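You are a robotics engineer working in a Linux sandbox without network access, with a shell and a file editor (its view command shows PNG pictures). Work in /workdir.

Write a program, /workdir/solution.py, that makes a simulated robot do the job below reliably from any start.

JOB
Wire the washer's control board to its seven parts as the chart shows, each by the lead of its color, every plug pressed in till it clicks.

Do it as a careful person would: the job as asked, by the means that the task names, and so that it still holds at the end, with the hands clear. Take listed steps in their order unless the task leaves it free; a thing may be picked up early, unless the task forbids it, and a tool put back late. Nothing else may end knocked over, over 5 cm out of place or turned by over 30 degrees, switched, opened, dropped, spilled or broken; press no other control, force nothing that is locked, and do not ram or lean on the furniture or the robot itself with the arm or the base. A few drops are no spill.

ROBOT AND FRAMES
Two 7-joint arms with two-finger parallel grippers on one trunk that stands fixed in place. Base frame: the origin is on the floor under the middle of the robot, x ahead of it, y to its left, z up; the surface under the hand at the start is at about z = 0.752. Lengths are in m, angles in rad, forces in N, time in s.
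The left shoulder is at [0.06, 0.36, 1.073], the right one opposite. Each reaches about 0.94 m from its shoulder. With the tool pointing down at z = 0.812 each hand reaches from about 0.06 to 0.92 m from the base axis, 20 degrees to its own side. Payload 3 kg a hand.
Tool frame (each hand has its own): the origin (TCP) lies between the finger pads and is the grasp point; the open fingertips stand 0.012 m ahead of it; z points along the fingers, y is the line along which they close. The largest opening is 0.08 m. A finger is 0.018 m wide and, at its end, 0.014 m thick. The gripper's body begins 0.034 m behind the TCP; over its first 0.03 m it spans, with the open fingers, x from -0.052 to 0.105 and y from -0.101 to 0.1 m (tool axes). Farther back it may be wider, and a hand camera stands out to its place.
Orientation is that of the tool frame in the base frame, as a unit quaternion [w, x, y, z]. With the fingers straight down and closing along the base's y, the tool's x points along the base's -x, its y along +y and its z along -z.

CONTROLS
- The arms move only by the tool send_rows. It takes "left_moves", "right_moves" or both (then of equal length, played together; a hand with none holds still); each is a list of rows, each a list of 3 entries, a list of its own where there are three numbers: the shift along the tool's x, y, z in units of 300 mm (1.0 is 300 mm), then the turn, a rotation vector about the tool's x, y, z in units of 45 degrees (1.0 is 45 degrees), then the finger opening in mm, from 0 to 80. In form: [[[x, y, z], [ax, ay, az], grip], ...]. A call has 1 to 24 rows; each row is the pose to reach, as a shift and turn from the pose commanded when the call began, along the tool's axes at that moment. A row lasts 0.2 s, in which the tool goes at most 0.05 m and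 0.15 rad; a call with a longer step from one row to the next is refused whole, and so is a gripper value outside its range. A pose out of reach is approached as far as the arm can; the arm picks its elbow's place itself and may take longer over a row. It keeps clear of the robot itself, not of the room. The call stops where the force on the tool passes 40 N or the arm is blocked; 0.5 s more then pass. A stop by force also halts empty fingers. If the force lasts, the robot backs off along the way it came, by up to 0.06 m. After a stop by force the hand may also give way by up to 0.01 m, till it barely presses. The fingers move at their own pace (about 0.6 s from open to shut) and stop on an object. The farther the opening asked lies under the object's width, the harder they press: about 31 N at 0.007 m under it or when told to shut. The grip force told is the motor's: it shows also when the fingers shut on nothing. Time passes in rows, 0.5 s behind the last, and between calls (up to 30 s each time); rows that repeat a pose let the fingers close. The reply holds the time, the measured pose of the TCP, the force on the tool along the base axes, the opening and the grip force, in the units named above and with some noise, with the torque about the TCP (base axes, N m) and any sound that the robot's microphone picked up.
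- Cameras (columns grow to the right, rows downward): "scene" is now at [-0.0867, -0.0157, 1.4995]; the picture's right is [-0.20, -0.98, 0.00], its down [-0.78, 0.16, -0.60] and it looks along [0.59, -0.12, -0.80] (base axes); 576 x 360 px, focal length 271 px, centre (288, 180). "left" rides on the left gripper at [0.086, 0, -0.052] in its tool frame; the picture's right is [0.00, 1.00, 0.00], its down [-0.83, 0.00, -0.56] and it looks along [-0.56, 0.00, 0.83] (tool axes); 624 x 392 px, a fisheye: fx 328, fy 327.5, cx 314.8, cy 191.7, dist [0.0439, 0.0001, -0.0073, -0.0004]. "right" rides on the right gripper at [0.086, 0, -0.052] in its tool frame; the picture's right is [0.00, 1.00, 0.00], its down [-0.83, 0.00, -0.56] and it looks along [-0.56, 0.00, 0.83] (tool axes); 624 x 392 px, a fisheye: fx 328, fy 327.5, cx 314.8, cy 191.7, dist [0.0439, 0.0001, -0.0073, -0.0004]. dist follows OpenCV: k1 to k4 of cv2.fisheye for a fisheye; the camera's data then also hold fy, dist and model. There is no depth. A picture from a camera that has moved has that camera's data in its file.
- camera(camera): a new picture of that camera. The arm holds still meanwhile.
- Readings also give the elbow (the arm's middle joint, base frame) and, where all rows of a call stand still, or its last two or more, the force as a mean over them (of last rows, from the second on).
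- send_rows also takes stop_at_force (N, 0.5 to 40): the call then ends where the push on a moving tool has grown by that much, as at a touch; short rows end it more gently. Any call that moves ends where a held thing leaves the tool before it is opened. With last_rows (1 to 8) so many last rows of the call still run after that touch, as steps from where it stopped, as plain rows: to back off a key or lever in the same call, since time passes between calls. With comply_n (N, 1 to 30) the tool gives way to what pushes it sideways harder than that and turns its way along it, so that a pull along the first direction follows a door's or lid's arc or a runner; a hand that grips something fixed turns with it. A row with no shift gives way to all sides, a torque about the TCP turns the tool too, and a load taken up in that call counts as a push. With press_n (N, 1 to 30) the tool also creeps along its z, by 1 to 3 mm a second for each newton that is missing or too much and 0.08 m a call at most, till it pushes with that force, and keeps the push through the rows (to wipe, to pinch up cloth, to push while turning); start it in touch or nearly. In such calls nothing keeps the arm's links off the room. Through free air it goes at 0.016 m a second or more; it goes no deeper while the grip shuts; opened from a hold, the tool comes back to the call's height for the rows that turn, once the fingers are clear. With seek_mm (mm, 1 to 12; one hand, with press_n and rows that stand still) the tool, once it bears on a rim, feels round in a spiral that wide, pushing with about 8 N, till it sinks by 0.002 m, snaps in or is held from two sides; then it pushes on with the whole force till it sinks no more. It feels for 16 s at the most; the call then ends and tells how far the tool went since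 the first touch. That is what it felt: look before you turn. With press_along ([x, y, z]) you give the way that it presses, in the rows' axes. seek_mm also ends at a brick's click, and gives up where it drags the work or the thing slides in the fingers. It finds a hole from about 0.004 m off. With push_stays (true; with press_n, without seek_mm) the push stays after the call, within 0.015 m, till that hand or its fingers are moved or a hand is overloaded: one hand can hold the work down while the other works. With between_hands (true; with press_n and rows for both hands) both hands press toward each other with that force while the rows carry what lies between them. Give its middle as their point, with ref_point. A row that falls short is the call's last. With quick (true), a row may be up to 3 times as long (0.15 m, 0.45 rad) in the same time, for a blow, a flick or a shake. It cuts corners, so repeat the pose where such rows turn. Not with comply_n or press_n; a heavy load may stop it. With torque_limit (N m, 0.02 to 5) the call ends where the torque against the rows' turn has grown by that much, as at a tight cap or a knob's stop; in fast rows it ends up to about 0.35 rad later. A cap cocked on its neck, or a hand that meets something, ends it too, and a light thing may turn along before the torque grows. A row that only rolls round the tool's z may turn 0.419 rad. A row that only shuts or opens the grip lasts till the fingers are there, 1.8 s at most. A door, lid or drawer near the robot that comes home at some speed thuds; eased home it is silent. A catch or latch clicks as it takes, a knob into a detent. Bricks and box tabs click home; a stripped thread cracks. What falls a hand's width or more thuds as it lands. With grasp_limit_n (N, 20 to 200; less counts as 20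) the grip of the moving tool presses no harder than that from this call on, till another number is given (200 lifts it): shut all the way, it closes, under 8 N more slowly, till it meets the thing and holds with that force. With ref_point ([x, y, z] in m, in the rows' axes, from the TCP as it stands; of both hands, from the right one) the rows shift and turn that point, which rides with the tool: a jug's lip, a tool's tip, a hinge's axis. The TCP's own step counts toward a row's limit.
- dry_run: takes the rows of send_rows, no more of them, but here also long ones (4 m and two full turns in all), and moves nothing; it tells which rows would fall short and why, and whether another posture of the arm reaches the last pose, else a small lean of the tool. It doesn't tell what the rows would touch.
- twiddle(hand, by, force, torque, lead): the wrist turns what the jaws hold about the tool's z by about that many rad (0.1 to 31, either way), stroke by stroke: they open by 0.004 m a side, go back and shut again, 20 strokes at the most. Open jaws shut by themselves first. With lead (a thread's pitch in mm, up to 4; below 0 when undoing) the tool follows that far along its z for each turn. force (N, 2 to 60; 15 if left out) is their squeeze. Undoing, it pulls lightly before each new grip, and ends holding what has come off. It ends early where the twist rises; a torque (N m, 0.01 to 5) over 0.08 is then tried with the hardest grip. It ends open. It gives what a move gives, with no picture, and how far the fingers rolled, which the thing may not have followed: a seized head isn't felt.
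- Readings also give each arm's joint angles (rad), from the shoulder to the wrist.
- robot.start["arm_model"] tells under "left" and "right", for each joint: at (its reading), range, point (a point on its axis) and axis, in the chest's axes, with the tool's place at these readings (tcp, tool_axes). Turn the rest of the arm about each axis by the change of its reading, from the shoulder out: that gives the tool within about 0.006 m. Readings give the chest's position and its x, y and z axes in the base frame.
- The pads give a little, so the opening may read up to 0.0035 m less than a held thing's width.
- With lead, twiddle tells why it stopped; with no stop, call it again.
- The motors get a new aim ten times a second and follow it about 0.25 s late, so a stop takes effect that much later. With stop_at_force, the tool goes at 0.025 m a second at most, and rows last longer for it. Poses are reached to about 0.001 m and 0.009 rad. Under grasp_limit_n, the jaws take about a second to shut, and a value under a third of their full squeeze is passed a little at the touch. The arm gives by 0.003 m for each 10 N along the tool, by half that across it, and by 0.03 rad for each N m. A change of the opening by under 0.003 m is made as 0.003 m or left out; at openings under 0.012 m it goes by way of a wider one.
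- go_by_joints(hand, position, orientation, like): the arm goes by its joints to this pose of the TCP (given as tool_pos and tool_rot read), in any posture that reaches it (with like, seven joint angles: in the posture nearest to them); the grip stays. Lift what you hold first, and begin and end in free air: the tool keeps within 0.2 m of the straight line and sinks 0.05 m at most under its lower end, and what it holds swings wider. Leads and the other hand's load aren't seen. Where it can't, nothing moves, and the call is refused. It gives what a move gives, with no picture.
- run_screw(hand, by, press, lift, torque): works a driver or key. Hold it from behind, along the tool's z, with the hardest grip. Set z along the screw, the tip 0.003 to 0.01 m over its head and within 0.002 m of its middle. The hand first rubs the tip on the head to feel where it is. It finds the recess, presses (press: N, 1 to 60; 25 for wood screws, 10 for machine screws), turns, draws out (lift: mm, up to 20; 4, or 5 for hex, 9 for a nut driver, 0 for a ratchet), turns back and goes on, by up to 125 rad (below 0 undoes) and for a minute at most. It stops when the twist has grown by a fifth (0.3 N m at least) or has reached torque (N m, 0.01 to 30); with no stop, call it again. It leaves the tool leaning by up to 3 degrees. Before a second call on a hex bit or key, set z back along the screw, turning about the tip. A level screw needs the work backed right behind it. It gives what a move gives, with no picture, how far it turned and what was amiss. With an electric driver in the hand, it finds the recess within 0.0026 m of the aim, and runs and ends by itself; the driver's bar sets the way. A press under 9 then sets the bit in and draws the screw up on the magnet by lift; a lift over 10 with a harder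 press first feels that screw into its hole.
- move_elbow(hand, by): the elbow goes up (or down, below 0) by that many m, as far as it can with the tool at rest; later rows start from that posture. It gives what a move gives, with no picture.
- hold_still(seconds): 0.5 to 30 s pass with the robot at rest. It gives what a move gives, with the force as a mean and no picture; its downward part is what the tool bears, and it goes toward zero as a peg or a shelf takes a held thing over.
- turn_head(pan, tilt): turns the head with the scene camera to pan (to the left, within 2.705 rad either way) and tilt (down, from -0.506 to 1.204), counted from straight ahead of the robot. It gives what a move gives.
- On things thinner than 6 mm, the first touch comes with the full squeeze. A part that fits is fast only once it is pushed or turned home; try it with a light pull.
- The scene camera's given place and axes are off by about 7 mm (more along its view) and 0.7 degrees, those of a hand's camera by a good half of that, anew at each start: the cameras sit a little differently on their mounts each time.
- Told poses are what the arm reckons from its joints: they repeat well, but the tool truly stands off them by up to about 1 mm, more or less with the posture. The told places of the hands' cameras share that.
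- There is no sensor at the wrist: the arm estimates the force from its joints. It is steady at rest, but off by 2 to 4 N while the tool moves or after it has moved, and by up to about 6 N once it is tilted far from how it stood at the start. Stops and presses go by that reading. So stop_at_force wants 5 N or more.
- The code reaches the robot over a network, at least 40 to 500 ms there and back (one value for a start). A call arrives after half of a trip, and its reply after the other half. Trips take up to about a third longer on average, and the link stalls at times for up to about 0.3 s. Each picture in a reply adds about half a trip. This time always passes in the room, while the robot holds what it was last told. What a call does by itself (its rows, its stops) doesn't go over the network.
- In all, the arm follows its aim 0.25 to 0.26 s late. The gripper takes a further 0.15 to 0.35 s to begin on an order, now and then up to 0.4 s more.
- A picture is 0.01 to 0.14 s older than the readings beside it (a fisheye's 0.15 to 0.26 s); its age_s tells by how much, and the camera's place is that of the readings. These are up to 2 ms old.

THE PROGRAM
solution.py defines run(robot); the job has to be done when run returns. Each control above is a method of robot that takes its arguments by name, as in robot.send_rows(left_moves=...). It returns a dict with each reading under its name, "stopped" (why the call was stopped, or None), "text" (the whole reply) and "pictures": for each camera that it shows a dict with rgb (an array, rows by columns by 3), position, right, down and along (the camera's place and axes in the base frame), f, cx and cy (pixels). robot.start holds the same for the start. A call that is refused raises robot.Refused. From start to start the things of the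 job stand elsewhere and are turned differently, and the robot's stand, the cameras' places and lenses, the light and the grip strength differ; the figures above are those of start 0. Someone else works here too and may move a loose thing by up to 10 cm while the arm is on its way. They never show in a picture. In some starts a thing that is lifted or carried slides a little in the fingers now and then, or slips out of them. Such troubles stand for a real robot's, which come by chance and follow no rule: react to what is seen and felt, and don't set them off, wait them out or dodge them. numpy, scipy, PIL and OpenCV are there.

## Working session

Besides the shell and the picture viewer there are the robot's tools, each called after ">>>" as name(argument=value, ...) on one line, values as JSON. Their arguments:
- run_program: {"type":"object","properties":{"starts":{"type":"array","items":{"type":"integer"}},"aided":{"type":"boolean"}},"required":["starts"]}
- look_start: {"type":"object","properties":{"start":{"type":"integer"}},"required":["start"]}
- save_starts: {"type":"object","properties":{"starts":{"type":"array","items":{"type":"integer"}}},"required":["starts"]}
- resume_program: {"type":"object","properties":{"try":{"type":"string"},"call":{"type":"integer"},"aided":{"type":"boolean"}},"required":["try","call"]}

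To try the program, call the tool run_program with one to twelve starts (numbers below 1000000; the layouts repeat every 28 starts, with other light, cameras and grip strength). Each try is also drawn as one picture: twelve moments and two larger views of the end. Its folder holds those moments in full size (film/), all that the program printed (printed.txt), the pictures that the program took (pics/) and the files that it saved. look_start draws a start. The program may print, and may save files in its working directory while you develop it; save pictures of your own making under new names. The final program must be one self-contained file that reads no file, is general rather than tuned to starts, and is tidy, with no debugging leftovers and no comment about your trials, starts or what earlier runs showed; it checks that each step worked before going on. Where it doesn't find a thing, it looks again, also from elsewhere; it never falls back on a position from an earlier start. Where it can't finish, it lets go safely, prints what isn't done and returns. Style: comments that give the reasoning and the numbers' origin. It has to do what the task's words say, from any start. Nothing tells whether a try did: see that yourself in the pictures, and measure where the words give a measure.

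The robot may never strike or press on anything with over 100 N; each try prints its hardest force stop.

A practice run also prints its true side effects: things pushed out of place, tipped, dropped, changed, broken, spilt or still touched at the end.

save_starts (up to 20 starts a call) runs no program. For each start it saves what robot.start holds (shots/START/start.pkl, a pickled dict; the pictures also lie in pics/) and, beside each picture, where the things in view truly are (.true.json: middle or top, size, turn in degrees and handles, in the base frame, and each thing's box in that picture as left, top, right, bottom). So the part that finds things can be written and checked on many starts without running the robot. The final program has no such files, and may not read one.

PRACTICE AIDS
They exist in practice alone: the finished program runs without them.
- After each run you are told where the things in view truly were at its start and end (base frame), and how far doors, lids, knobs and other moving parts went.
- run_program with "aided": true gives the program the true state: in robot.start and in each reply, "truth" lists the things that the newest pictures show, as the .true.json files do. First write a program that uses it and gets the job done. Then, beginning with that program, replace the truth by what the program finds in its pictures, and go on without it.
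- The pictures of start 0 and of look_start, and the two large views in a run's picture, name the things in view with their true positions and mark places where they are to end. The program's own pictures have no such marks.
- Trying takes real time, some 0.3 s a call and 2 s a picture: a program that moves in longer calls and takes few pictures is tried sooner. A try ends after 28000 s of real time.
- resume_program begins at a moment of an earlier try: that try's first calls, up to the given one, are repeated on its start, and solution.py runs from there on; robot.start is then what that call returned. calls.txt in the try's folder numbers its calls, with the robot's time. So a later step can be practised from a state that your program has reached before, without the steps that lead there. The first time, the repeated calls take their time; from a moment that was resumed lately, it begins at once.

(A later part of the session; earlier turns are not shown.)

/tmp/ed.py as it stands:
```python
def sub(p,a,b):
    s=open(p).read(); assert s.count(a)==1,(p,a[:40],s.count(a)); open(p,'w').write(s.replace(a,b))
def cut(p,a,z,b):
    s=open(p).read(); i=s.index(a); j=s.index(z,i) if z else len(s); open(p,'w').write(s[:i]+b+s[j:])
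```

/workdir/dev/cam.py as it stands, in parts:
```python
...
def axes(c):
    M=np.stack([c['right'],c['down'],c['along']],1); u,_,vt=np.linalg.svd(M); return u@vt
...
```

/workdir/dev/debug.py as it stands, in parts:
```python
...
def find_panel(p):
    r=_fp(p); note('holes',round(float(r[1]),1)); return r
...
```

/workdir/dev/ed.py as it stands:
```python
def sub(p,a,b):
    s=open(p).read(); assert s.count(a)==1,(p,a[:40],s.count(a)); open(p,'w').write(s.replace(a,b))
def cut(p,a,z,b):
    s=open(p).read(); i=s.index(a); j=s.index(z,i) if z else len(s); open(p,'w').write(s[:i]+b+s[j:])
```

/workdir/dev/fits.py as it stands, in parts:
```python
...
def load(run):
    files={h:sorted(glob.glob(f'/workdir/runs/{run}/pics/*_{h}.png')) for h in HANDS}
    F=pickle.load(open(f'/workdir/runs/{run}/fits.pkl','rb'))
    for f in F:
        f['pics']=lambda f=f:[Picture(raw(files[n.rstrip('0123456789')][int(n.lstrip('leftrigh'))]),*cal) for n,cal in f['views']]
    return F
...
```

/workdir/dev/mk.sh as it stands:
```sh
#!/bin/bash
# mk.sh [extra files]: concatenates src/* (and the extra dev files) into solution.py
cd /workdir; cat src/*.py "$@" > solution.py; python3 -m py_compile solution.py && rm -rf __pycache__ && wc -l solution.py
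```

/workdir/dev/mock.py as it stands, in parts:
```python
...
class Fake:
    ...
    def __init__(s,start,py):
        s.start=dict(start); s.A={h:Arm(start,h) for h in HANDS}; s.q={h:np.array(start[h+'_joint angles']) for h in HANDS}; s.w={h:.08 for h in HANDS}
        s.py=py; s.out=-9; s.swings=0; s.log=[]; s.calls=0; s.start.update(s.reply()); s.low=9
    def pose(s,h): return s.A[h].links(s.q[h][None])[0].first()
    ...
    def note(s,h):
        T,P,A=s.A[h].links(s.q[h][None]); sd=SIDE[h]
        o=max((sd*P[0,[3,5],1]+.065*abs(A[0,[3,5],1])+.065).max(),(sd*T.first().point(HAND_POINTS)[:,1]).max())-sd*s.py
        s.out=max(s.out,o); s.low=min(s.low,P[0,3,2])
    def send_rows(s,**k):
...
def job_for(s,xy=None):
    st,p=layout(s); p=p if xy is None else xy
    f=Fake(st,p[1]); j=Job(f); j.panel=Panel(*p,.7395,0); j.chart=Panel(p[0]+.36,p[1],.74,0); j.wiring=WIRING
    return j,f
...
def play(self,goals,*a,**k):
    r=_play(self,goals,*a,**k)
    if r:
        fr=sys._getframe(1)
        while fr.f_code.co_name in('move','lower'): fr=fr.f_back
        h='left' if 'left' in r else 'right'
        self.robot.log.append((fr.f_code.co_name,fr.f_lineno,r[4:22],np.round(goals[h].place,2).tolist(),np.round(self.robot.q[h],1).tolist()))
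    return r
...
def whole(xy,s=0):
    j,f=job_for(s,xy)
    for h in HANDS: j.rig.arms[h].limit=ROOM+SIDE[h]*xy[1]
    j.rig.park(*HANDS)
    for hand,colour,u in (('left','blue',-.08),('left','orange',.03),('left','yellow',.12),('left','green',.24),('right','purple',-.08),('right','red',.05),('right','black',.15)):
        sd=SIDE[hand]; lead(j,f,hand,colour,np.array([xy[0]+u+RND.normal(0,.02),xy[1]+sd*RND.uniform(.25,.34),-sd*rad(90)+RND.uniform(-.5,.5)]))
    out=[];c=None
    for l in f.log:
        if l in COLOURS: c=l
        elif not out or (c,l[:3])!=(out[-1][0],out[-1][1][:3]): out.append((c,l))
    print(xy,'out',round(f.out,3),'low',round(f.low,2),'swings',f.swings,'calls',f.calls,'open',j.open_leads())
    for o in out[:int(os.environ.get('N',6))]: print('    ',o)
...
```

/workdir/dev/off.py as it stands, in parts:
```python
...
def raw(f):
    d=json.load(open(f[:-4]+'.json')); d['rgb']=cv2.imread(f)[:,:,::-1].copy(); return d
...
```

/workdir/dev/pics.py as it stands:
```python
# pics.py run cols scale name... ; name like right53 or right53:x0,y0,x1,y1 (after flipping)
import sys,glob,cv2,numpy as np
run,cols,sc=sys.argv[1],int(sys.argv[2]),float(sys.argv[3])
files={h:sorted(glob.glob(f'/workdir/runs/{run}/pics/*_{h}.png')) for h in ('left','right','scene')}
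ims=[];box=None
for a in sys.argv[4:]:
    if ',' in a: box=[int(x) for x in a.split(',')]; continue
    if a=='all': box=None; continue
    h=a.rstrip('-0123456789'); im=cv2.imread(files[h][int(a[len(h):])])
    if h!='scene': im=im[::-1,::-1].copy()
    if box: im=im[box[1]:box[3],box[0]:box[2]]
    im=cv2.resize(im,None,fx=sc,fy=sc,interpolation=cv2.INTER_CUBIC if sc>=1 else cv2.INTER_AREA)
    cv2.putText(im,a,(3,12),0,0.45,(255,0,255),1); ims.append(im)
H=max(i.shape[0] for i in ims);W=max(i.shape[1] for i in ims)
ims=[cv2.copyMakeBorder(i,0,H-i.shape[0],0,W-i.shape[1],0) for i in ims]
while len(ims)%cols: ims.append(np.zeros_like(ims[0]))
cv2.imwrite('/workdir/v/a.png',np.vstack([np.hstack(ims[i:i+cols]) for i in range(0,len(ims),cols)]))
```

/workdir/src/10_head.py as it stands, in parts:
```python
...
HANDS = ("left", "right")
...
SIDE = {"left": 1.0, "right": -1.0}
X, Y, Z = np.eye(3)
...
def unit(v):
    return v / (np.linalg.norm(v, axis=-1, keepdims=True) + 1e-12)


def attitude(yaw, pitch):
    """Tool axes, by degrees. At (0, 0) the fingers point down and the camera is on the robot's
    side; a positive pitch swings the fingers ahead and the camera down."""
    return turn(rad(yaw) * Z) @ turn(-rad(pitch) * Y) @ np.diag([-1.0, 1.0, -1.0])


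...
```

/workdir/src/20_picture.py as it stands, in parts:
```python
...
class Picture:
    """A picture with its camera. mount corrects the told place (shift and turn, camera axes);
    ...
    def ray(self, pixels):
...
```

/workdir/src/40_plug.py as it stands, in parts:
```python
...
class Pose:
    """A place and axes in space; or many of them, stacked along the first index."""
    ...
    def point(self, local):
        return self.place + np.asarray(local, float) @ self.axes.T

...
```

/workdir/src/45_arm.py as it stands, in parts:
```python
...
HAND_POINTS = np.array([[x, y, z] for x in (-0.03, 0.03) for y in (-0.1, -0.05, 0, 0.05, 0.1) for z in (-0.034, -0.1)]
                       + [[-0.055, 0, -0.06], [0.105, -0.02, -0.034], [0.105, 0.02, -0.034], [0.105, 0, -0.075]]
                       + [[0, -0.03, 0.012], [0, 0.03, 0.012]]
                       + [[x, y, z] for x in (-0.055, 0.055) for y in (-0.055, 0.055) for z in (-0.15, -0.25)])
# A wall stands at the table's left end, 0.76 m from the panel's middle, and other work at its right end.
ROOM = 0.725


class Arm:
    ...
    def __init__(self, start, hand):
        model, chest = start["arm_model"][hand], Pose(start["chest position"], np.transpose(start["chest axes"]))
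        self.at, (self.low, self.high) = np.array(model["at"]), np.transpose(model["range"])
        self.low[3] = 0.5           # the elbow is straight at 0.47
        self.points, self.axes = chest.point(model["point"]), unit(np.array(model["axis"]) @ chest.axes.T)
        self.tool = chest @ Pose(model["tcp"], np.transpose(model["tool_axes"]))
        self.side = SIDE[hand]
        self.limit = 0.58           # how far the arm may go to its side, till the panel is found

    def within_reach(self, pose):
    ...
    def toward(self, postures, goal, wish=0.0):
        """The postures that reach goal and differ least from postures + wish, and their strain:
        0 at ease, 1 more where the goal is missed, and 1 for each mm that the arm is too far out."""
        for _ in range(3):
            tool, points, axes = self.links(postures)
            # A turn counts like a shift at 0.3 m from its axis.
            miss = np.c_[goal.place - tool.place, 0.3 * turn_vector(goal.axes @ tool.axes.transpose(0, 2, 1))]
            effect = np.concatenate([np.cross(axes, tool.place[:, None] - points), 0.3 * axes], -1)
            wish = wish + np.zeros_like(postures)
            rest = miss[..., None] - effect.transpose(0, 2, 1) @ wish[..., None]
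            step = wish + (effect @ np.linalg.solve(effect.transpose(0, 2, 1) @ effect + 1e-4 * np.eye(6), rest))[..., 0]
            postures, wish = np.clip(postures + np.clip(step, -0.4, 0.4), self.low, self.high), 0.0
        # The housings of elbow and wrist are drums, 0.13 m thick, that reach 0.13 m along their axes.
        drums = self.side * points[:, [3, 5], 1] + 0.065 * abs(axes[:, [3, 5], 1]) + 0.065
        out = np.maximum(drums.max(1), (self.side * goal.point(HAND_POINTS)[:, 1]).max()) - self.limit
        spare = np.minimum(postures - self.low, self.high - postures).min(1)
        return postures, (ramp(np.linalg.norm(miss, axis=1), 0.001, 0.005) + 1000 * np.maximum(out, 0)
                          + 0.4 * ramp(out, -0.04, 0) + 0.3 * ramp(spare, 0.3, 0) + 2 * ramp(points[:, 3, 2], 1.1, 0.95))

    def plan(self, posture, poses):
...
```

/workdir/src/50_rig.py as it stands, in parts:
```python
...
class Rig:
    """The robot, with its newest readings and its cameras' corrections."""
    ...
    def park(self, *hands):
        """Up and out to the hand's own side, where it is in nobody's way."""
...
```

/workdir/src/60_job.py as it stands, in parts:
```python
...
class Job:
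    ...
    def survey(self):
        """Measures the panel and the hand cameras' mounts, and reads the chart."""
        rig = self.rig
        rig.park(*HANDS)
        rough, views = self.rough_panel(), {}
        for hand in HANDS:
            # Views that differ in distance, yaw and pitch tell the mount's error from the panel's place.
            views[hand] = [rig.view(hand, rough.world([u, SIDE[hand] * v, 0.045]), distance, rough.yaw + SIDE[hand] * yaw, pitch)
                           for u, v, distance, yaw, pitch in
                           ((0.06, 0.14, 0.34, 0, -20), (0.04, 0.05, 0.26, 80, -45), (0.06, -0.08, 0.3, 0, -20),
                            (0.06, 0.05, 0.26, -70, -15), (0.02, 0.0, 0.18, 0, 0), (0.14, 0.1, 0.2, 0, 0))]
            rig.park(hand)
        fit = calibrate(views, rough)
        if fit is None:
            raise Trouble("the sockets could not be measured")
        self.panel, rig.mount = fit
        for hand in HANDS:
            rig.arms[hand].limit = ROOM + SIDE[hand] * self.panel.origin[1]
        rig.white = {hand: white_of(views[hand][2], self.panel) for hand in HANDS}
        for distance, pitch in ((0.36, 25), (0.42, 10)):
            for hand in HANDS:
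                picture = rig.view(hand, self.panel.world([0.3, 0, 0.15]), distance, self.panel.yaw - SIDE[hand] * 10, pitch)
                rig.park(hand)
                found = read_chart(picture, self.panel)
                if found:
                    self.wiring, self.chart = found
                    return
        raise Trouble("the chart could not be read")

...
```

```bash
cd /workdir && grep -n "" runs/020_start52/log.txt | sed -n 1,75p | cut -c1-230 | grep -v "swing left off 0\.[0-9] dq 0\.0[0-9]* None" | tail -42; python3 - <<'E'
import pickle
Q=pickle.load(open('/workdir/runs/020_start52/calls.pkl','rb'))
for q in Q:
    if 72<=q['n']<=80: print(q['n'],q['control'],q['who'],q['q1']['left'],q['elbow']['left'],q['k'].get('like') and [round(x,2) for x in q['k']['like']], q['k'].get('hand'))
for q in Q:
    if q['n']==78: print(q['text'])
E
```

```text
34: 127.7 #79    send_rows ['l', 'r'] stopped: stopped in row 4 (left hand): the arm was blocked (upper arm on something outside) heard: None [-2.  0.  1.] [ 4. -2.  2.] ['the left upper arm leant on something, up to 59 N', 'harde
35: 127.7 #79    play left miss [ 0.3 22.4 -0.1] [-1.239  0.012  0.002] [-2.5, 0.4, 0.8] [-0.339, -0.449, 0.405, 2.299, 1.424, 1.503, 1.272] stopped in row 4 (left hand): the arm was blocked (upper arm
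36: 127.7 #79    play right miss [ 24.   92.8 140.1] [ 0.922  0.816 -0.143] [4.1, -1.8, 2.5] [0.417, -0.428, -0.154, 2.45, 1.464, 1.134, -0.679] stopped in row 4 (left hand): the arm was blocked (upper arm
37: 127.7 #79  TROUBLE in catch : stopped in row 4 (left hand): the arm was blocked (upper arm on something outside); the commanded pose is now the measured one
38: 127.7 #79 catch right orange
39: 129.2 #80    LEANT go_by_joints 131, -0.3949, 1.394]
40:the left upper arm leant on something, up to 47 N
41:chest position: [0.0011, -0.0007, 1.073]
42:chest axes: [[1.0, 0.0, -0.0012], [0.0, 1.0, 0.0006], [0.0012, -0.0006, 1.0]]
43:head pan, 
44: 129.2 #80    swing left off 0.9 dq 0.22 stopped (left hand): the arm was blocked (upper arm on something outside); the commanded pose is now the measured one
45: 131.2 #81    LEANT send_rows  of: [2.793, -2.793]
46:the left upper arm leant on something, up to 68 N
47:chest position: [0.001, -0.0009, 1.073]
48:chest axes: [[1.0, 0.0, -0.0011], [0.0, 1.0, 0.0008], [0.0011, -0.0008, 1.0]]
49:head pan, t
50: 131.2 #81    send_rows ['l', 'r'] stopped: stopped in row 2 (left hand): the arm was blocked (upper arm on something outside) heard: None [-2.  2.  0.] [ 3. -0.  1.] ['the left upper arm leant on something, up to 68 N', 'harde
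51: 131.2 #81    play left miss [-1.4 17.9  0.1] [-1.156  0.013 -0.008] [-2.1, 2.0, 0.2] [-0.342, -0.457, 0.426, 2.269, 1.354, 1.482, 1.309] stopped in row 2 (left hand): the arm was blocked (upper arm
52: 131.2 #81    play right miss [ 22.5  85.7 129.3] [ 0.868  0.749 -0.145] [2.6, -0.3, 1.3] [0.403, -0.447, -0.14, 2.473, 1.421, 1.093, -0.721] stopped in row 2 (left hand): the arm was blocked (upper arm
53: 131.2 #81  TROUBLE in catch : stopped in row 2 (left hand): the arm was blocked (upper arm on something outside); the commanded pose is now the measured one
54: 133.1 #82    LEANT send_rows  of: [4.887, -0.698]
55:the left upper arm leant on something, up to 52 N
56:chest position: [0.0008, -0.001, 1.073]
57:chest axes: [[1.0, 0.0, -0.0008], [0.0, 1.0, 0.001], [0.0008, -0.001, 1.0]]
58:head pan, til
59: 133.1 #82    send_rows ['l'] stopped: stopped in row 2 (left hand): the arm was blocked (upper arm on something outside) heard: None [-2.  2.  0.] [ 2. -0.  1.] ['the left upper arm leant on something, up to 52 N', 'hardest pr
60: 133.1 #82    play left miss [  58.2 -267.2  140. ] [-0.888  0.897  1.359] [-2.2, 2.1, 0.3] [-0.34, -0.457, 0.424, 2.269, 1.351, 1.482, 1.306] stopped in row 2 (left hand): the arm was blocked (upper arm
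61: 134.5 #83    LEANT go_by_joints 0068, -0.395, 1.393]
62:the left upper arm leant on something, up to 51 N
63:chest position: [0.0007, -0.001, 1.073]
64:chest axes: [[1.0, 0.0, -0.0007], [0.0, 1.0, 0.0009], [0.0007, -0.0009, 1.0]]
65:head pan, t
66: 134.5 #83    swing left off 288.1 dq 1.28 stopped (left hand): the arm was blocked (upper arm on something outside); the commanded pose is now the measured one
67: 135.7 #84    LEANT send_rows  of: [2.618, -4.363]
68:the left upper arm leant on something, up to 72 N
69:chest position: [0.0008, -0.0005, 1.073]
70:chest axes: [[1.0, -0.0003, -0.0009], [0.0003, 1.0, 0.0004], [0.0009, -0.0004, 1.0]]
71:hea
72: 135.7 #84    send_rows ['r'] stopped: stopped in row 3 (left hand): the arm was blocked (upper arm on something outside) heard: None [-3.  2.  2.] [ 4. -0.  3.] ['the left upper arm leant on something, up to 72 N', 'hardest pr
73: 135.7 #84    play right miss [ 46.6 319.1  81.3] [ 1.142 -0.242  0.193] [3.6, -0.5, 3.4] [0.349, -0.497, -0.154, 2.487, 1.23, 1.108, -0.609] stopped in row 3 (left hand): the arm was blocked (upper arm
74: 139.3 #85    LEANT go_by_joints 48, -0.3609, 1.3809]
75:the left upper arm leant on something, up to 40 N
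72 send_rows ['play', 'move', 'straighten', 'advance', 'wire'] [0.333, -0.375, -0.209, 2.402, 1.564, 1.422, 1.105] [0.0271, 0.389, 1.3969] None None
73 send_rows ['play', 'move', 'straighten', 'advance', 'wire'] [0.333, -0.375, -0.211, 2.402, 1.564, 1.422, 1.105] [0.0269, 0.3901, 1.397] None None
74 send_rows ['play', 'move', 'straighten', 'advance', 'wire'] [0.333, -0.375, -0.209, 2.402, 1.564, 1.421, 1.105] [0.027, 0.3888, 1.397] None None
75 go_by_joints ['set_posture', 'play', 'move', 'catch', 'advance'] [0.106, -0.365, -0.016, 2.4, 1.607, 1.494, 1.107] [0.0248, 0.3651, 1.398] [np.float64(0.11), np.float64(-0.37), np.float64(-0.02), np.float64(2.4), np.float64(1.6), np.float64(1.49), np.float64(1.11)] left
76 go_by_joints ['set_posture', 'play', 'move', 'catch', 'advance'] [-0.082, -0.37, 0.145, 2.402, 1.642, 1.553, 1.11] [0.0231, 0.3449, 1.397] [np.float64(-0.11), np.float64(-0.37), np.float64(0.17), np.float64(2.4), np.float64(1.65), np.float64(1.56), np.float64(1.11)] left
77 go_by_joints ['set_posture', 'play', 'move', 'catch', 'advance'] [-0.265, -0.386, 0.3, 2.402, 1.677, 1.614, 1.114] [0.022, 0.3239, 1.3948] [np.float64(-0.32), np.float64(-0.39), np.float64(0.35), np.float64(2.4), np.float64(1.69), np.float64(1.64), np.float64(1.11)] left
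78 go_by_joints ['set_posture', 'play', 'move', 'catch', 'advance'] [-0.312, -0.391, 0.342, 2.402, 1.688, 1.63, 1.115] [0.0221, 0.3192, 1.395] [np.float64(-0.54), np.float64(-0.44), np.float64(0.53), np.float64(2.41), np.float64(1.74), np.float64(1.72), np.float64(1.13)] left
79 send_rows ['play', 'move', 'catch', 'advance', 'wire'] [-0.339, -0.449, 0.405, 2.299, 1.424, 1.503, 1.272] [0.006, 0.306, 1.3911] None None
80 go_by_joints ['set_posture', 'play', 'move', 'catch', 'advance'] [-0.34, -0.449, 0.408, 2.297, 1.424, 1.503, 1.276] [0.006, 0.306, 1.3911] [np.float64(-0.56), np.float64(-0.5), np.float64(0.57), np.float64(2.3), np.float64(1.49), np.float64(1.6), np.float64(1.26)] left
time: 126.1
left_tool_pos: [0.4805, 0.1213, 1.2606]
left_tool_rot: [0.503, 0.498, -0.5, 0.498]
left_wrist_force: [-0.9, 1.9, -0.3]
left_ft_torque: [-0.11, 0.22, -0.1]
left_grip_width: 0.0159
left_grasp_force: 34.6
left_joint angles: [-0.312, -0.391, 0.342, 2.402, 1.688, 1.63, 1.115]
left_elbow: [0.0221, 0.3192, 1.395]
right_tool_pos: [0.4798, -0.0702, 1.2594]
right_tool_rot: [0.001, 0.0, 0.706, 0.708]
right_wrist_force: [1.4, 1.2, 1.2]
right_ft_torque: [-0.17, -0.11, -0.18]
right_grip_width: 0.0337
right_grasp_force: 0.1
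right_joint angles: [0.471, -0.351, -0.201, 2.379, 1.642, 1.288, -0.485]
right_elbow: [0.0379, -0.39, 1.398]
the left upper arm leant on something, up to 22 N
chest position: [0.0002, 0.0001, 1.073]
chest axes: [[1.0, 0.0, -0.0001], [0.0, 1.0, 0.0001], [0.0001, -0.0001, 1.0]]
head pan, tilt: [-0.141, 0.909]
stops so far: 1
stopped (left hand): the arm was blocked; the commanded pose is now the measured one
```

View /workdir/runs/020_start52/film.png

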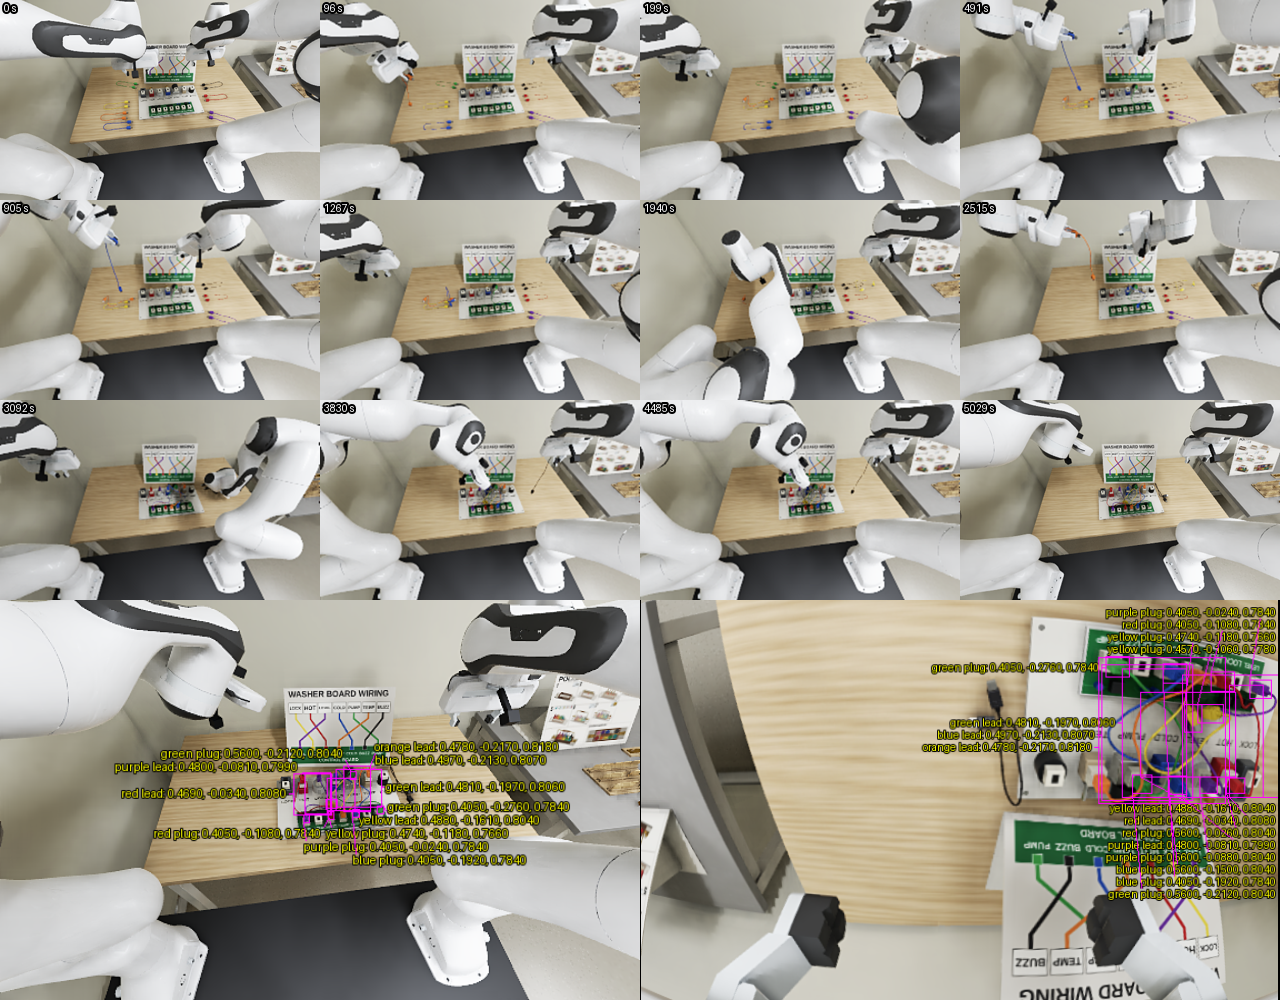

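```bash
cd /workdir && python3 - <<'E'
import pickle,numpy as np
st=pickle.load(open('shots/24/start.pkl','rb'))
m=st['arm_model']['left']
for k in m: print(k,np.round(m[k],3).tolist())
E
```

```text
at [0.612, -0.208, 0.133, 2.311, 0.032, 1.037, 0.725]
range [[-2.862, 2.862], [-1.728, 1.728], [-2.862, 2.862], [0.105, 3.037], [-2.862, 2.862], [-0.576, 3.124], [-3.648, 2.077]]
point [[0.06, 0.36, 0.0], [0.06, 0.36, 0.0], [0.007, 0.398, 0.309], [0.066, 0.343, 0.326], [0.343, 0.094, 0.202], [0.343, 0.094, 0.202], [0.409, 0.035, 0.095]]
axis [[0.0, 0.0, -1.0], [0.574, 0.819, 0.0], [0.169, -0.119, -0.978], [0.675, 0.737, 0.027], [-0.644, 0.571, 0.509], [0.663, 0.748, -0.0], [0.0, 0.0, 1.0]]Traceback (most recent call last):
  File "<stdin>", line 4, in <module>
    return _wrapfunc(a, 'round', decimals=decimals, out=out)
    return _wrapit(obj, method, *args, **kwds)
    result = getattr(arr, method)(*args, **kwds)
numpy._core._exceptions._UFuncOutputCastingError: Cannot cast ufunc 'multiply' output from dtype('float64') to dtype('bool') with casting rule 'same_kind'
```

```bash
cd /workdir && cat > dev/e11.py <<'E'
def run(robot):
    rig=Rig(robot); rig.park(*HANDS)
    for pan,tilt in ((1.57,0.1),(0.9,0.1),(2.3,0.1),(1.57,.7),(-1.57,0.2),(0,0)):
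        robot.turn_head(pan=pan,tilt=tilt); robot.camera(camera='scene')
    for yaw in (90,120):
        rig.play({'right':Pose([.4,-.15,1.3],attitude(yaw-30,50))}); robot.camera(camera='right')
E
dev/mk.sh dev/e11.py
```

```text
1251 solution.py
```

>>> run_program(starts=[52,231], aided=true)

```text
start 52: the program ran to its end; ended at 29 s after 22 calls; force stops 0; side effects: none; picture: runs/021_start52/film.png
truly, at the start (base frame, m): yellow lead middle [0.5, 0.259, 0.743]; yellow plug middle [0.478, 0.158, 0.748], turned -90.0 degrees; yellow plug middle [0.52, 0.158, 0.748], turned -88.0 degrees; red lead middle [0.481, -0.528, 0.743]; red plug middle [0.459, -0.426, 0.748], turned -92.0 degrees; red plug middle [0.501, -0.426, 0.748], turned -93.0 degrees; purple lead middle [0.293, -0.499, 0.743]; purple plug middle [0.316, -0.398, 0.748], turned -113.0 degrees; purple plug middle [0.355, -0.416, 0.748], turned -111.0 degrees; blue lead middle [0.335, 0.237, 0.743]; blue plug middle [0.309, 0.137, 0.748], turned -96.0 degrees; blue plug middle [0.351, 0.134, 0.748], turned -92.0 degrees; green lead middle [0.719, 0.191, 0.743]; green plug middle [0.662, 0.105, 0.748], turned -111.0 degrees; green plug middle [0.7, 0.089, 0.748], turned -115.0 degrees; orange lead middle [0.41, 0.269, 0.743]
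truly, at the end (base frame, m): yellow lead middle [0.5, 0.259, 0.743]; yellow plug middle [0.478, 0.158, 0.748], turned -90.0 degrees; yellow plug middle [0.52, 0.158, 0.748], turned -88.0 degrees; red lead middle [0.481, -0.528, 0.743]; red plug middle [0.459, -0.426, 0.748], turned -92.0 degrees; red plug middle [0.501, -0.426, 0.748], turned -93.0 degrees; purple lead middle [0.293, -0.499, 0.743]; purple plug middle [0.316, -0.398, 0.748], turned -113.0 degrees; purple plug middle [0.355, -0.416, 0.748], turned -111.0 degrees; blue lead middle [0.335, 0.237, 0.743]; blue plug middle [0.309, 0.137, 0.748], turned -96.0 degrees; blue plug middle [0.351, 0.134, 0.748], turned -92.0 degrees; green lead middle [0.719, 0.191, 0.743]; green plug middle [0.662, 0.105, 0.748], turned -111.0 degrees; green plug middle [0.7, 0.089, 0.748], turned -115.0 degrees; orange lead middle [0.41, 0.269, 0.743]

start 231: the program ran to its end; ended at 32 s after 21 calls; force stops 0; side effects: none; picture: runs/021_start231/film.png
truly, at the start (base frame, m): yellow lead middle [0.73, 0.366, 0.743]; yellow plug middle [0.691, 0.271, 0.748], turned -100.0 degrees; yellow plug middle [0.732, 0.263, 0.748], turned -98.0 degrees; red lead middle [0.651, -0.404, 0.743]; red plug middle [0.619, -0.305, 0.748], turned -86.0 degrees; red plug middle [0.661, -0.301, 0.748], turned -87.0 degrees; purple lead middle [0.507, -0.261, 0.743]; purple plug middle [0.489, -0.159, 0.748], turned -92.0 degrees; purple plug middle [0.531, -0.16, 0.748], turned -89.0 degrees; blue lead middle [0.549, 0.376, 0.745]; blue plug middle [0.498, 0.285, 0.748], turned -103.0 degrees; blue plug middle [0.536, 0.274, 0.748], turned -107.0 degrees; green lead middle [0.869, 0.384, 0.743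]; green plug middle [0.817, 0.294, 0.748], turned -108.0 degrees; green plug middle [0.856, 0.281, 0.748], turned -112.0 degrees; orange lead middle [0.575, 0.368, 0.745]
truly, at the end (base frame, m): yellow lead middle [0.73, 0.366, 0.743]; yellow plug middle [0.691, 0.271, 0.748], turned -100.0 degrees; yellow plug middle [0.732, 0.263, 0.748], turned -98.0 degrees; red lead middle [0.651, -0.404, 0.743]; red plug middle [0.619, -0.305, 0.748], turned -86.0 degrees; red plug middle [0.661, -0.301, 0.748], turned -87.0 degrees; purple lead middle [0.507, -0.261, 0.743]; purple plug middle [0.489, -0.159, 0.748], turned -92.0 degrees; purple plug middle [0.531, -0.16, 0.748], turned -89.0 degrees; blue lead middle [0.549, 0.376, 0.745]; blue plug middle [0.498, 0.285, 0.748], turned -103.0 degrees; blue plug middle [0.536, 0.274, 0.748], turned -107.0 degrees; green lead middle [0.869, 0.384, 0.743]; green plug middle [0.817, 0.294, 0.748], turned -108.0 degrees; green plug middle [0.856, 0.281, 0.748], turned -112.0 degrees; orange lead middle [0.575, 0.368, 0.745]
```

```bash
cd /workdir && python3 dev/pics.py 021_start52 2 1.1 scene1 scene2 scene3 scene4 scene5 scene6 right1 right2
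```

```text
(no output)
```

View /workdir/v/a.png

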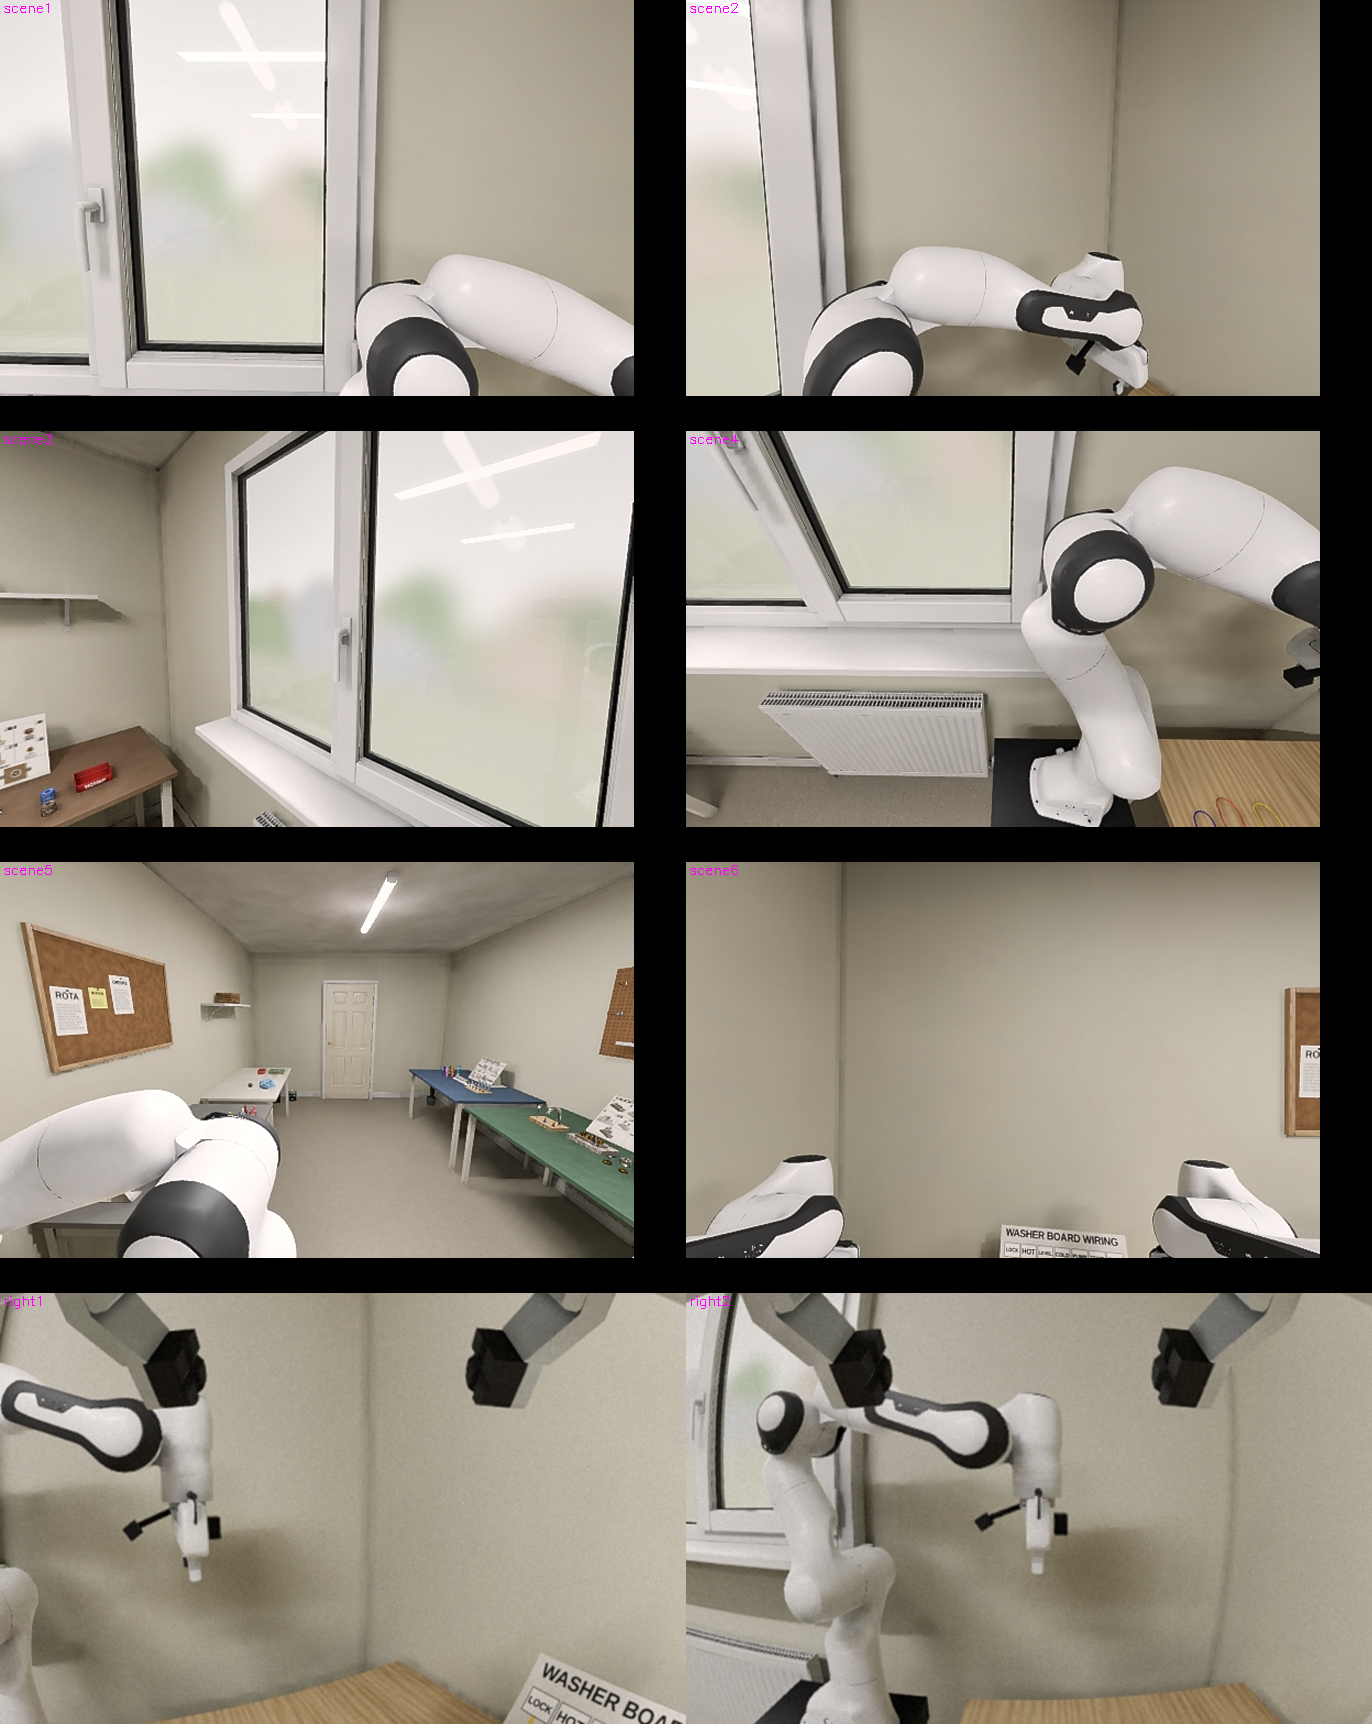

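```bash
cd /workdir && python3 - <<'E'
import glob,cv2,numpy as np
ims=[]
for s in (52,231):
    fs=sorted(glob.glob(f'runs/021_start{s}/pics/*_scene.png')); fr=sorted(glob.glob(f'runs/021_start{s}/pics/*_right.png'))
    a=cv2.resize(cv2.imread(fs[4])[:300,150:450],None,fx=2,fy=2,interpolation=cv2.INTER_CUBIC)
    b=cv2.resize(cv2.imread(fr[2])[::-1,::-1][80:380,0:300],None,fx=2,fy=2,interpolation=cv2.INTER_CUBIC)
    ims.append(np.hstack([a,b]))
cv2.imwrite('v/a.png',np.vstack(ims))
E
```

```text
(no output)
```

View /workdir/v/a.png

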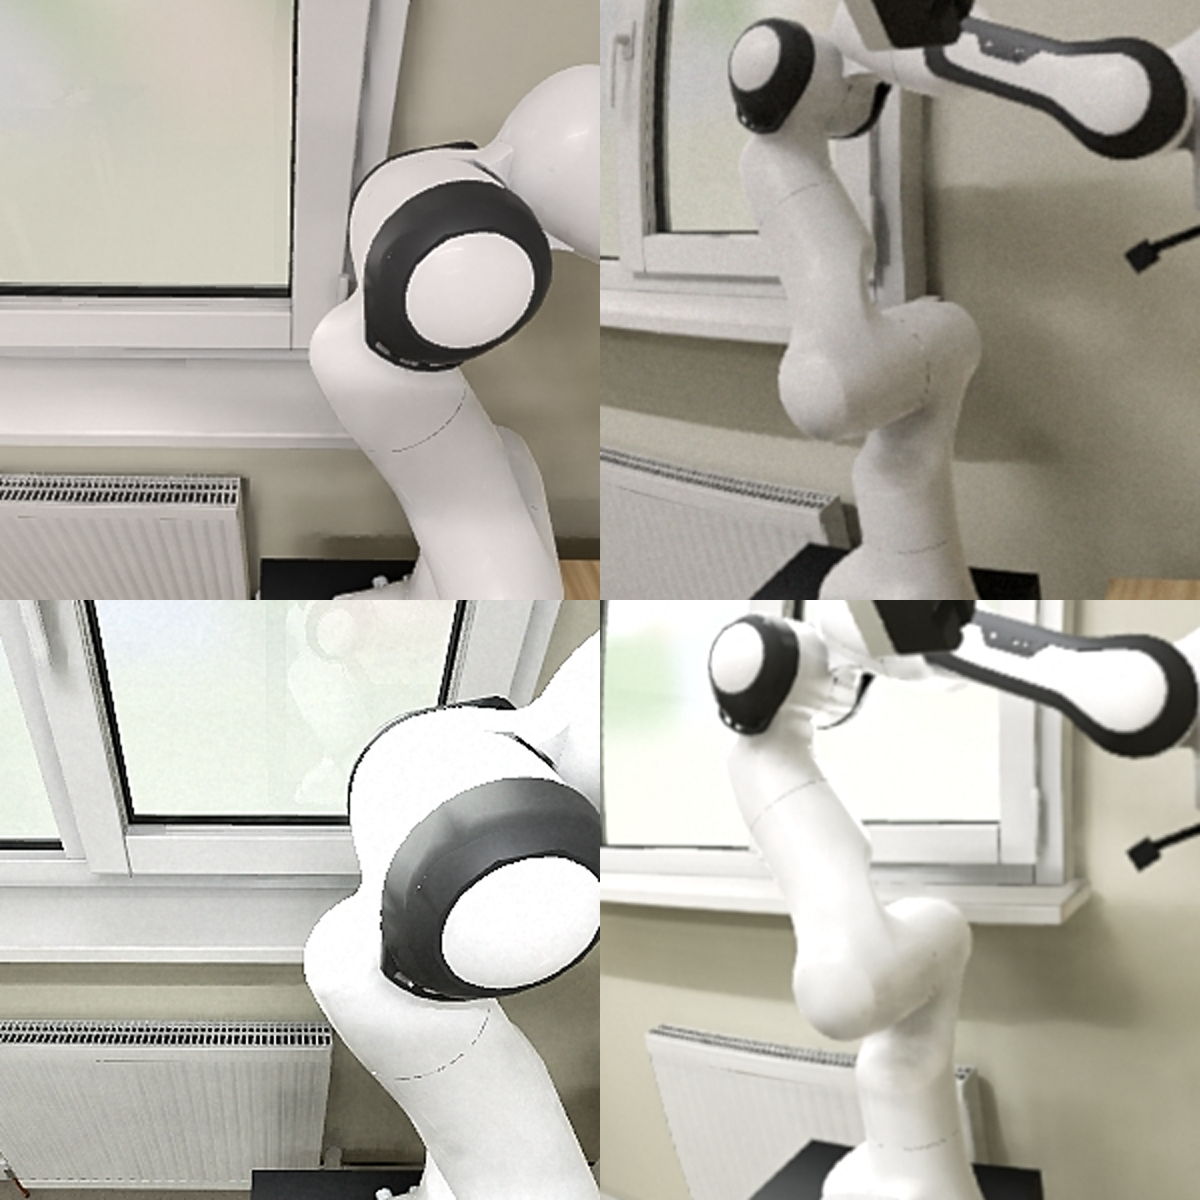

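```bash
cd /workdir && cat > dev/t25.py <<'E'
exec(open('/workdir/dev/off.py').read())
def pic(s,c,k):
    p=Picture(raw(sorted(glob.glob(f'/workdir/runs/021_start{s}/pics/*_{c}.png'))[k]))
    o=pickle.load(open(f'/workdir/runs/020_start{s}/survey.pkl','rb'))['panel']; p.place=p.place-[o[0],o[1],0]; return p
a,b,c,d=pic(52,'scene',4),pic(52,'right',2),pic(231,'scene',4),pic(231,'right',2)
S=lambda x,y:(x/2+150,(y%600)/2); R=lambda x,y:(623-(x-600)/2,391-((y%600)/2+80))
def tri(*obs):
    A=0;B=0
    for p,uv in obs:
        r=p.ray(uv); M=np.eye(3)-np.outer(r,r); A=A+M; B=B+M@p.place
    return np.linalg.solve(A,B)
print('glass corner',tri((a,S(290,293)),(d,R(997,822))), tri((b,R(655,233)),(c,S(130,822))))
# sill: line along x -> intersect in y-z
def yz(*obs):
    A=0;B=0
    for p,uv in obs:
        r=unit(p.ray(uv)[1:]); M=np.eye(2)-np.outer(r,r); A=A+M; B=B+M@p.place[1:]
    return np.linalg.solve(A,B)
s=yz((a,S(150,434)),(c,S(150,946)),(d,R(1060,906)),(b,R(700,322))); print('sill edge',s)
r=d.ray(R(1060,906)); print('corner',d.place+r*(s[0]-d.place[1])/r[1])
for px in ((1075,800),(1060,800),(1088,888)):
    r=d.ray(R(*px)); print(px,d.place+r*(.76-d.place[1])/r[1])
for st in (52,55):
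    Q=pickle.load(open(f'/workdir/runs/020_start{st}/calls.pkl','rb'))
    L=np.array([q['q1']['left'][:3] for q in Q if q['stopped'] and 'upper arm' in q['stopped']+q['text']])
    print(st,len(L),np.unique(np.round(L[:,:2],1),axis=0).tolist())
    A=np.array([q['q1']['left'][:3] for q in Q]); print(A.min(0),A.max(0))
E
python3 dev/t25.py; grep -h "leant on" runs/020_start5[25]/log.txt | grep -o "the [a-z]* [a-z ]* leant" | sort | uniq -c; python3 - <<'E'
import pickle,glob
import numpy as np
exec(open('/workdir/dev/off.py').read())
from collections import Counter
C=Counter()
for s in range(28):
    st=pickle.load(open(f'/workdir/shots/{s}/start.pkl','rb')); pn,_=find_panel(Picture(st['pictures']['scene']))
    C[tuple(np.round(np.round((pn.values[:2]-[.005,0])*20)/20+[.005,0],3).tolist())]+=1
    print(s,np.round(pn.values[:2],2),np.round(st['left_joint angles'][:3],2),end=' | ')
print(sorted(C.items()))
E
```

```text
glass corner [-0.5543  0.7732  1.1852] [-0.9894  0.8009  1.1839]
sill edge [0.6345 1.0749]
corner [-0.4223  0.6345  1.0768]
(1075, 800) [-0.425  0.76   1.218]
(1060, 800) [-0.4491  0.76    1.2181]
(1088, 888) [-0.4069  0.76    1.0793]
52 694 [[-0.4, 0.4], [-0.4, 0.5], [-0.3, -0.6], [-0.3, -0.5], [-0.3, -0.4], [-0.3, -0.3], [-0.3, -0.1], [-0.3, 0.3], [-0.3, 0.4], [-0.3, 0.5]]
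[-0.36  -0.721 -2.3  ] [2.365 1.325 1.522]
55 939 [[-0.4, -0.5], [-0.4, 0.5], [-0.3, -0.6], [-0.3, -0.5], [-0.3, -0.4], [-0.3, -0.3], [-0.3, -0.1], [-0.3, 0.4], [-0.3, 0.5], [-0.3, 0.6]]
[-0.374 -0.649 -1.068] [1.911 1.091 1.297]
   2725 the left upper arm leant
0 [ 0.48 -0.09] [0.2  0.32 0.1 ] | 1 [ 0.56 -0.01] [ 0.18 -0.18  0.11] | 2 [ 0.51 -0.04] [0.21 0.03 0.1 ] | 3 [ 0.41 -0.05] [0.22 0.   0.08] | 4 [0.36 0.05] [ 0.12 -0.22  0.09] | 5 [ 0.45 -0.01] [ 0.08 -0.    0.  ] | 6 [ 0.44 -0.01] [ 0.11 -0.14  0.09] | 7 [0.63 0.01] [ 0.11 -0.27  0.1 ] | 8 [ 0.56 -0.06] [ 0.17 -0.33  0.13] | 9 [ 0.51 -0.1 ] [ 0.26 -0.04  0.09] | 10 [0.42 0.01] [ 0.21 -0.11  0.09] | 11 [ 0.55 -0.09] [0.29 0.2  0.08] | 12 [ 0.57 -0.09] [0.38 0.01 0.12] | 13 [ 0.51 -0.1 ] [0.3  0.08 0.08] | 14 [ 0.4  -0.09] [0.36 0.07 0.1 ] | 15 [ 0.55 -0.04] [ 0.13 -0.24  0.14] | 16 [ 0.51 -0.11] [ 0.36 -0.11  0.09] | 17 [ 0.47 -0.1 ] [0.31 0.15 0.09] | 18 [ 0.46 -0.1 ] [0.37 0.06 0.12] | 19 [ 0.49 -0.09] [0.22 0.02 0.1 ] | 20 [ 0.42 -0.01] [0.13 0.14 0.09] | 21 [ 0.52 -0.09] [ 0.29 -0.18  0.1 ] | 22 [ 0.6 -0.1] [0.35 0.02 0.1 ] | 23 [ 0.41 -0.05] [0.14 0.1  0.07] | 24 [ 0.4  -0.14] [ 0.61 -0.21  0.13] | 25 [0.46 0.01] [ 0.05 -0.17  0.06] | 26 [0.57 0.01] [ 0.13 -0.01  0.04] | 27 [ 0.39 -0.15] [0.37 0.07 0.11] | [((0.355, 0.05), 1), ((0.405, -0.15), 2), ((0.405, -0.1), 1), ((0.405, -0.05), 2), ((0.405, 0.0), 2), ((0.455, -0.1), 2), ((0.455, 0.0), 3), ((0.505, -0.1), 6), ((0.505, -0.05), 1), ((0.555, -0.1), 2), ((0.555, -0.05), 2), ((0.555, 0.0), 2), ((0.605, -0.1), 1), ((0.605, 0.0), 1)]
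```

```bash
cd /workdir && cat > /tmp/e.py <<'E'
exec(open('/workdir/dev/ed.py').read())
sub('src/45_arm.py','''# A wall stands at the table's left end, 0.76 m from the panel's middle, and other work at its right end.
ROOM = 0.725
''','''# The room, measured from the panel's origin. A wall stands 0.76 m to the left and other work as far
# to the right. The wall's window has a sill at the shoulder's height, whose nearest corner is SILL.
ROOM, SILL = 0.725, np.array([-0.41, 0.635])
''')
sub('src/45_arm.py','''        self.limit = 0.58           # how far the arm may go to its side, till the panel is found
''','''        # How far the arm may go to its side, and the sill's corner. Till the panel is found, the
        # room is taken to be the narrowest in which the robot can stand.
        self.limit, self.sill = 0.58, np.array([0.0, 0.48])
''')
sub('src/45_arm.py','''        out = np.maximum(drums.max(1), (self.side * goal.point(HAND_POINTS)[:, 1]).max()) - self.limit
''','''        out = np.maximum(drums.max(1), (self.side * goal.point(HAND_POINTS)[:, 1]).max()) - self.limit
        # The shoulder's housing ends in a ball of 0.065 m radius, which keeps 0.01 m from the sill.
        ball = (points[:, 1] + 0.075 * axes[:, 1])[:, :2]
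        out = np.maximum(out, 0.075 - np.linalg.norm(np.maximum((ball - self.sill) * [1, -1], 0), axis=1))
''')
sub('src/60_job.py','''        for hand in HANDS:
            rig.arms[hand].limit = ROOM + SIDE[hand] * self.panel.origin[1]
''','''        for arm in rig.arms.values():
            arm.limit, arm.sill = ROOM + arm.side * self.panel.origin[1], SILL + self.panel.origin[:2]
''')
sub('dev/mock.py',"        s.out=max(s.out,o);","        if h=='left': s.sill=min(s.sill,np.linalg.norm(np.maximum(((P[0,1]+.075*A[0,1])[:2]-s.px*X[:2]-s.py*Y[:2]-SILL)*[1,-1],0))-.065)\n        s.out=max(s.out,o);")
sub('dev/mock.py',"s.py=py;","s.px,s.py=py; s.sill=9;")
sub('dev/mock.py',"f=Fake(st,p[1])","f=Fake(st,p)")
sub('dev/mock.py',"j.rig.arms[h].limit=ROOM+SIDE[h]*xy[1]","j.rig.arms[h].limit=ROOM+SIDE[h]*xy[1]; j.rig.arms[h].sill=SILL+xy")
sub('dev/mock.py',"'low',round","'sill',round(f.sill,3),'low',round")
E
python3 /tmp/e.py
for p in "(.405,-.15)" "(.405,-.1)" "(.605,-.1)" "(.505,-.1)" "(.455,-.15)" "(.355,-.15)"; do python3 dev/mock.py "[$p]" & done; wait; nproc
```

```text
[ 0.505 -0.1  ] out 0.69 sill 0.035 low 1.1 swings 42 calls 529 open []
[ 0.405 -0.15 ] out 0.714 sill 0.021 low 1.2 swings 84 calls 527 open []
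[ 0.355 -0.15 ] out 0.688 sill 0.045 low 1.22 swings 73 calls 527 open []
[ 0.405 -0.1  ] out 0.688 sill 0.047 low 1.09 swings 49 calls 529 open []
[ 0.455 -0.15 ] out 0.777 sill -0.013 low 1.12 swings 168 calls 527 open []
     (None, ('reset', 'left', [2.3, 0.8, -2.5, 2.5, 0.4, 1.3, -0.4]))
     ('blue', ('reset', 'left', [1.7, 1.4, -2.2, 2.4, 0.9, 1.8, -0.9]))
     ('orange', ('reset', 'left', [1.6, 1.4, -2.2, 2.4, 1.0, 1.9, -1.0]))
     ('yellow', ('reset', 'left', [1.6, 1.4, -2.2, 2.4, 0.9, 1.8, -0.9]))
     ('green', ('reset', 'left', [1.7, 1.3, -2.2, 2.4, 0.9, 1.8, -0.9]))
     ('purple', ('reset', 'left', [2.6, 0.7, -2.7, 2.5, 0.3, 1.3, -0.3]))
[ 0.605 -0.1  ] out 0.691 sill 0.035 low 1.08 swings 44 calls 542 open []
     ('green', 'loose')
2
```

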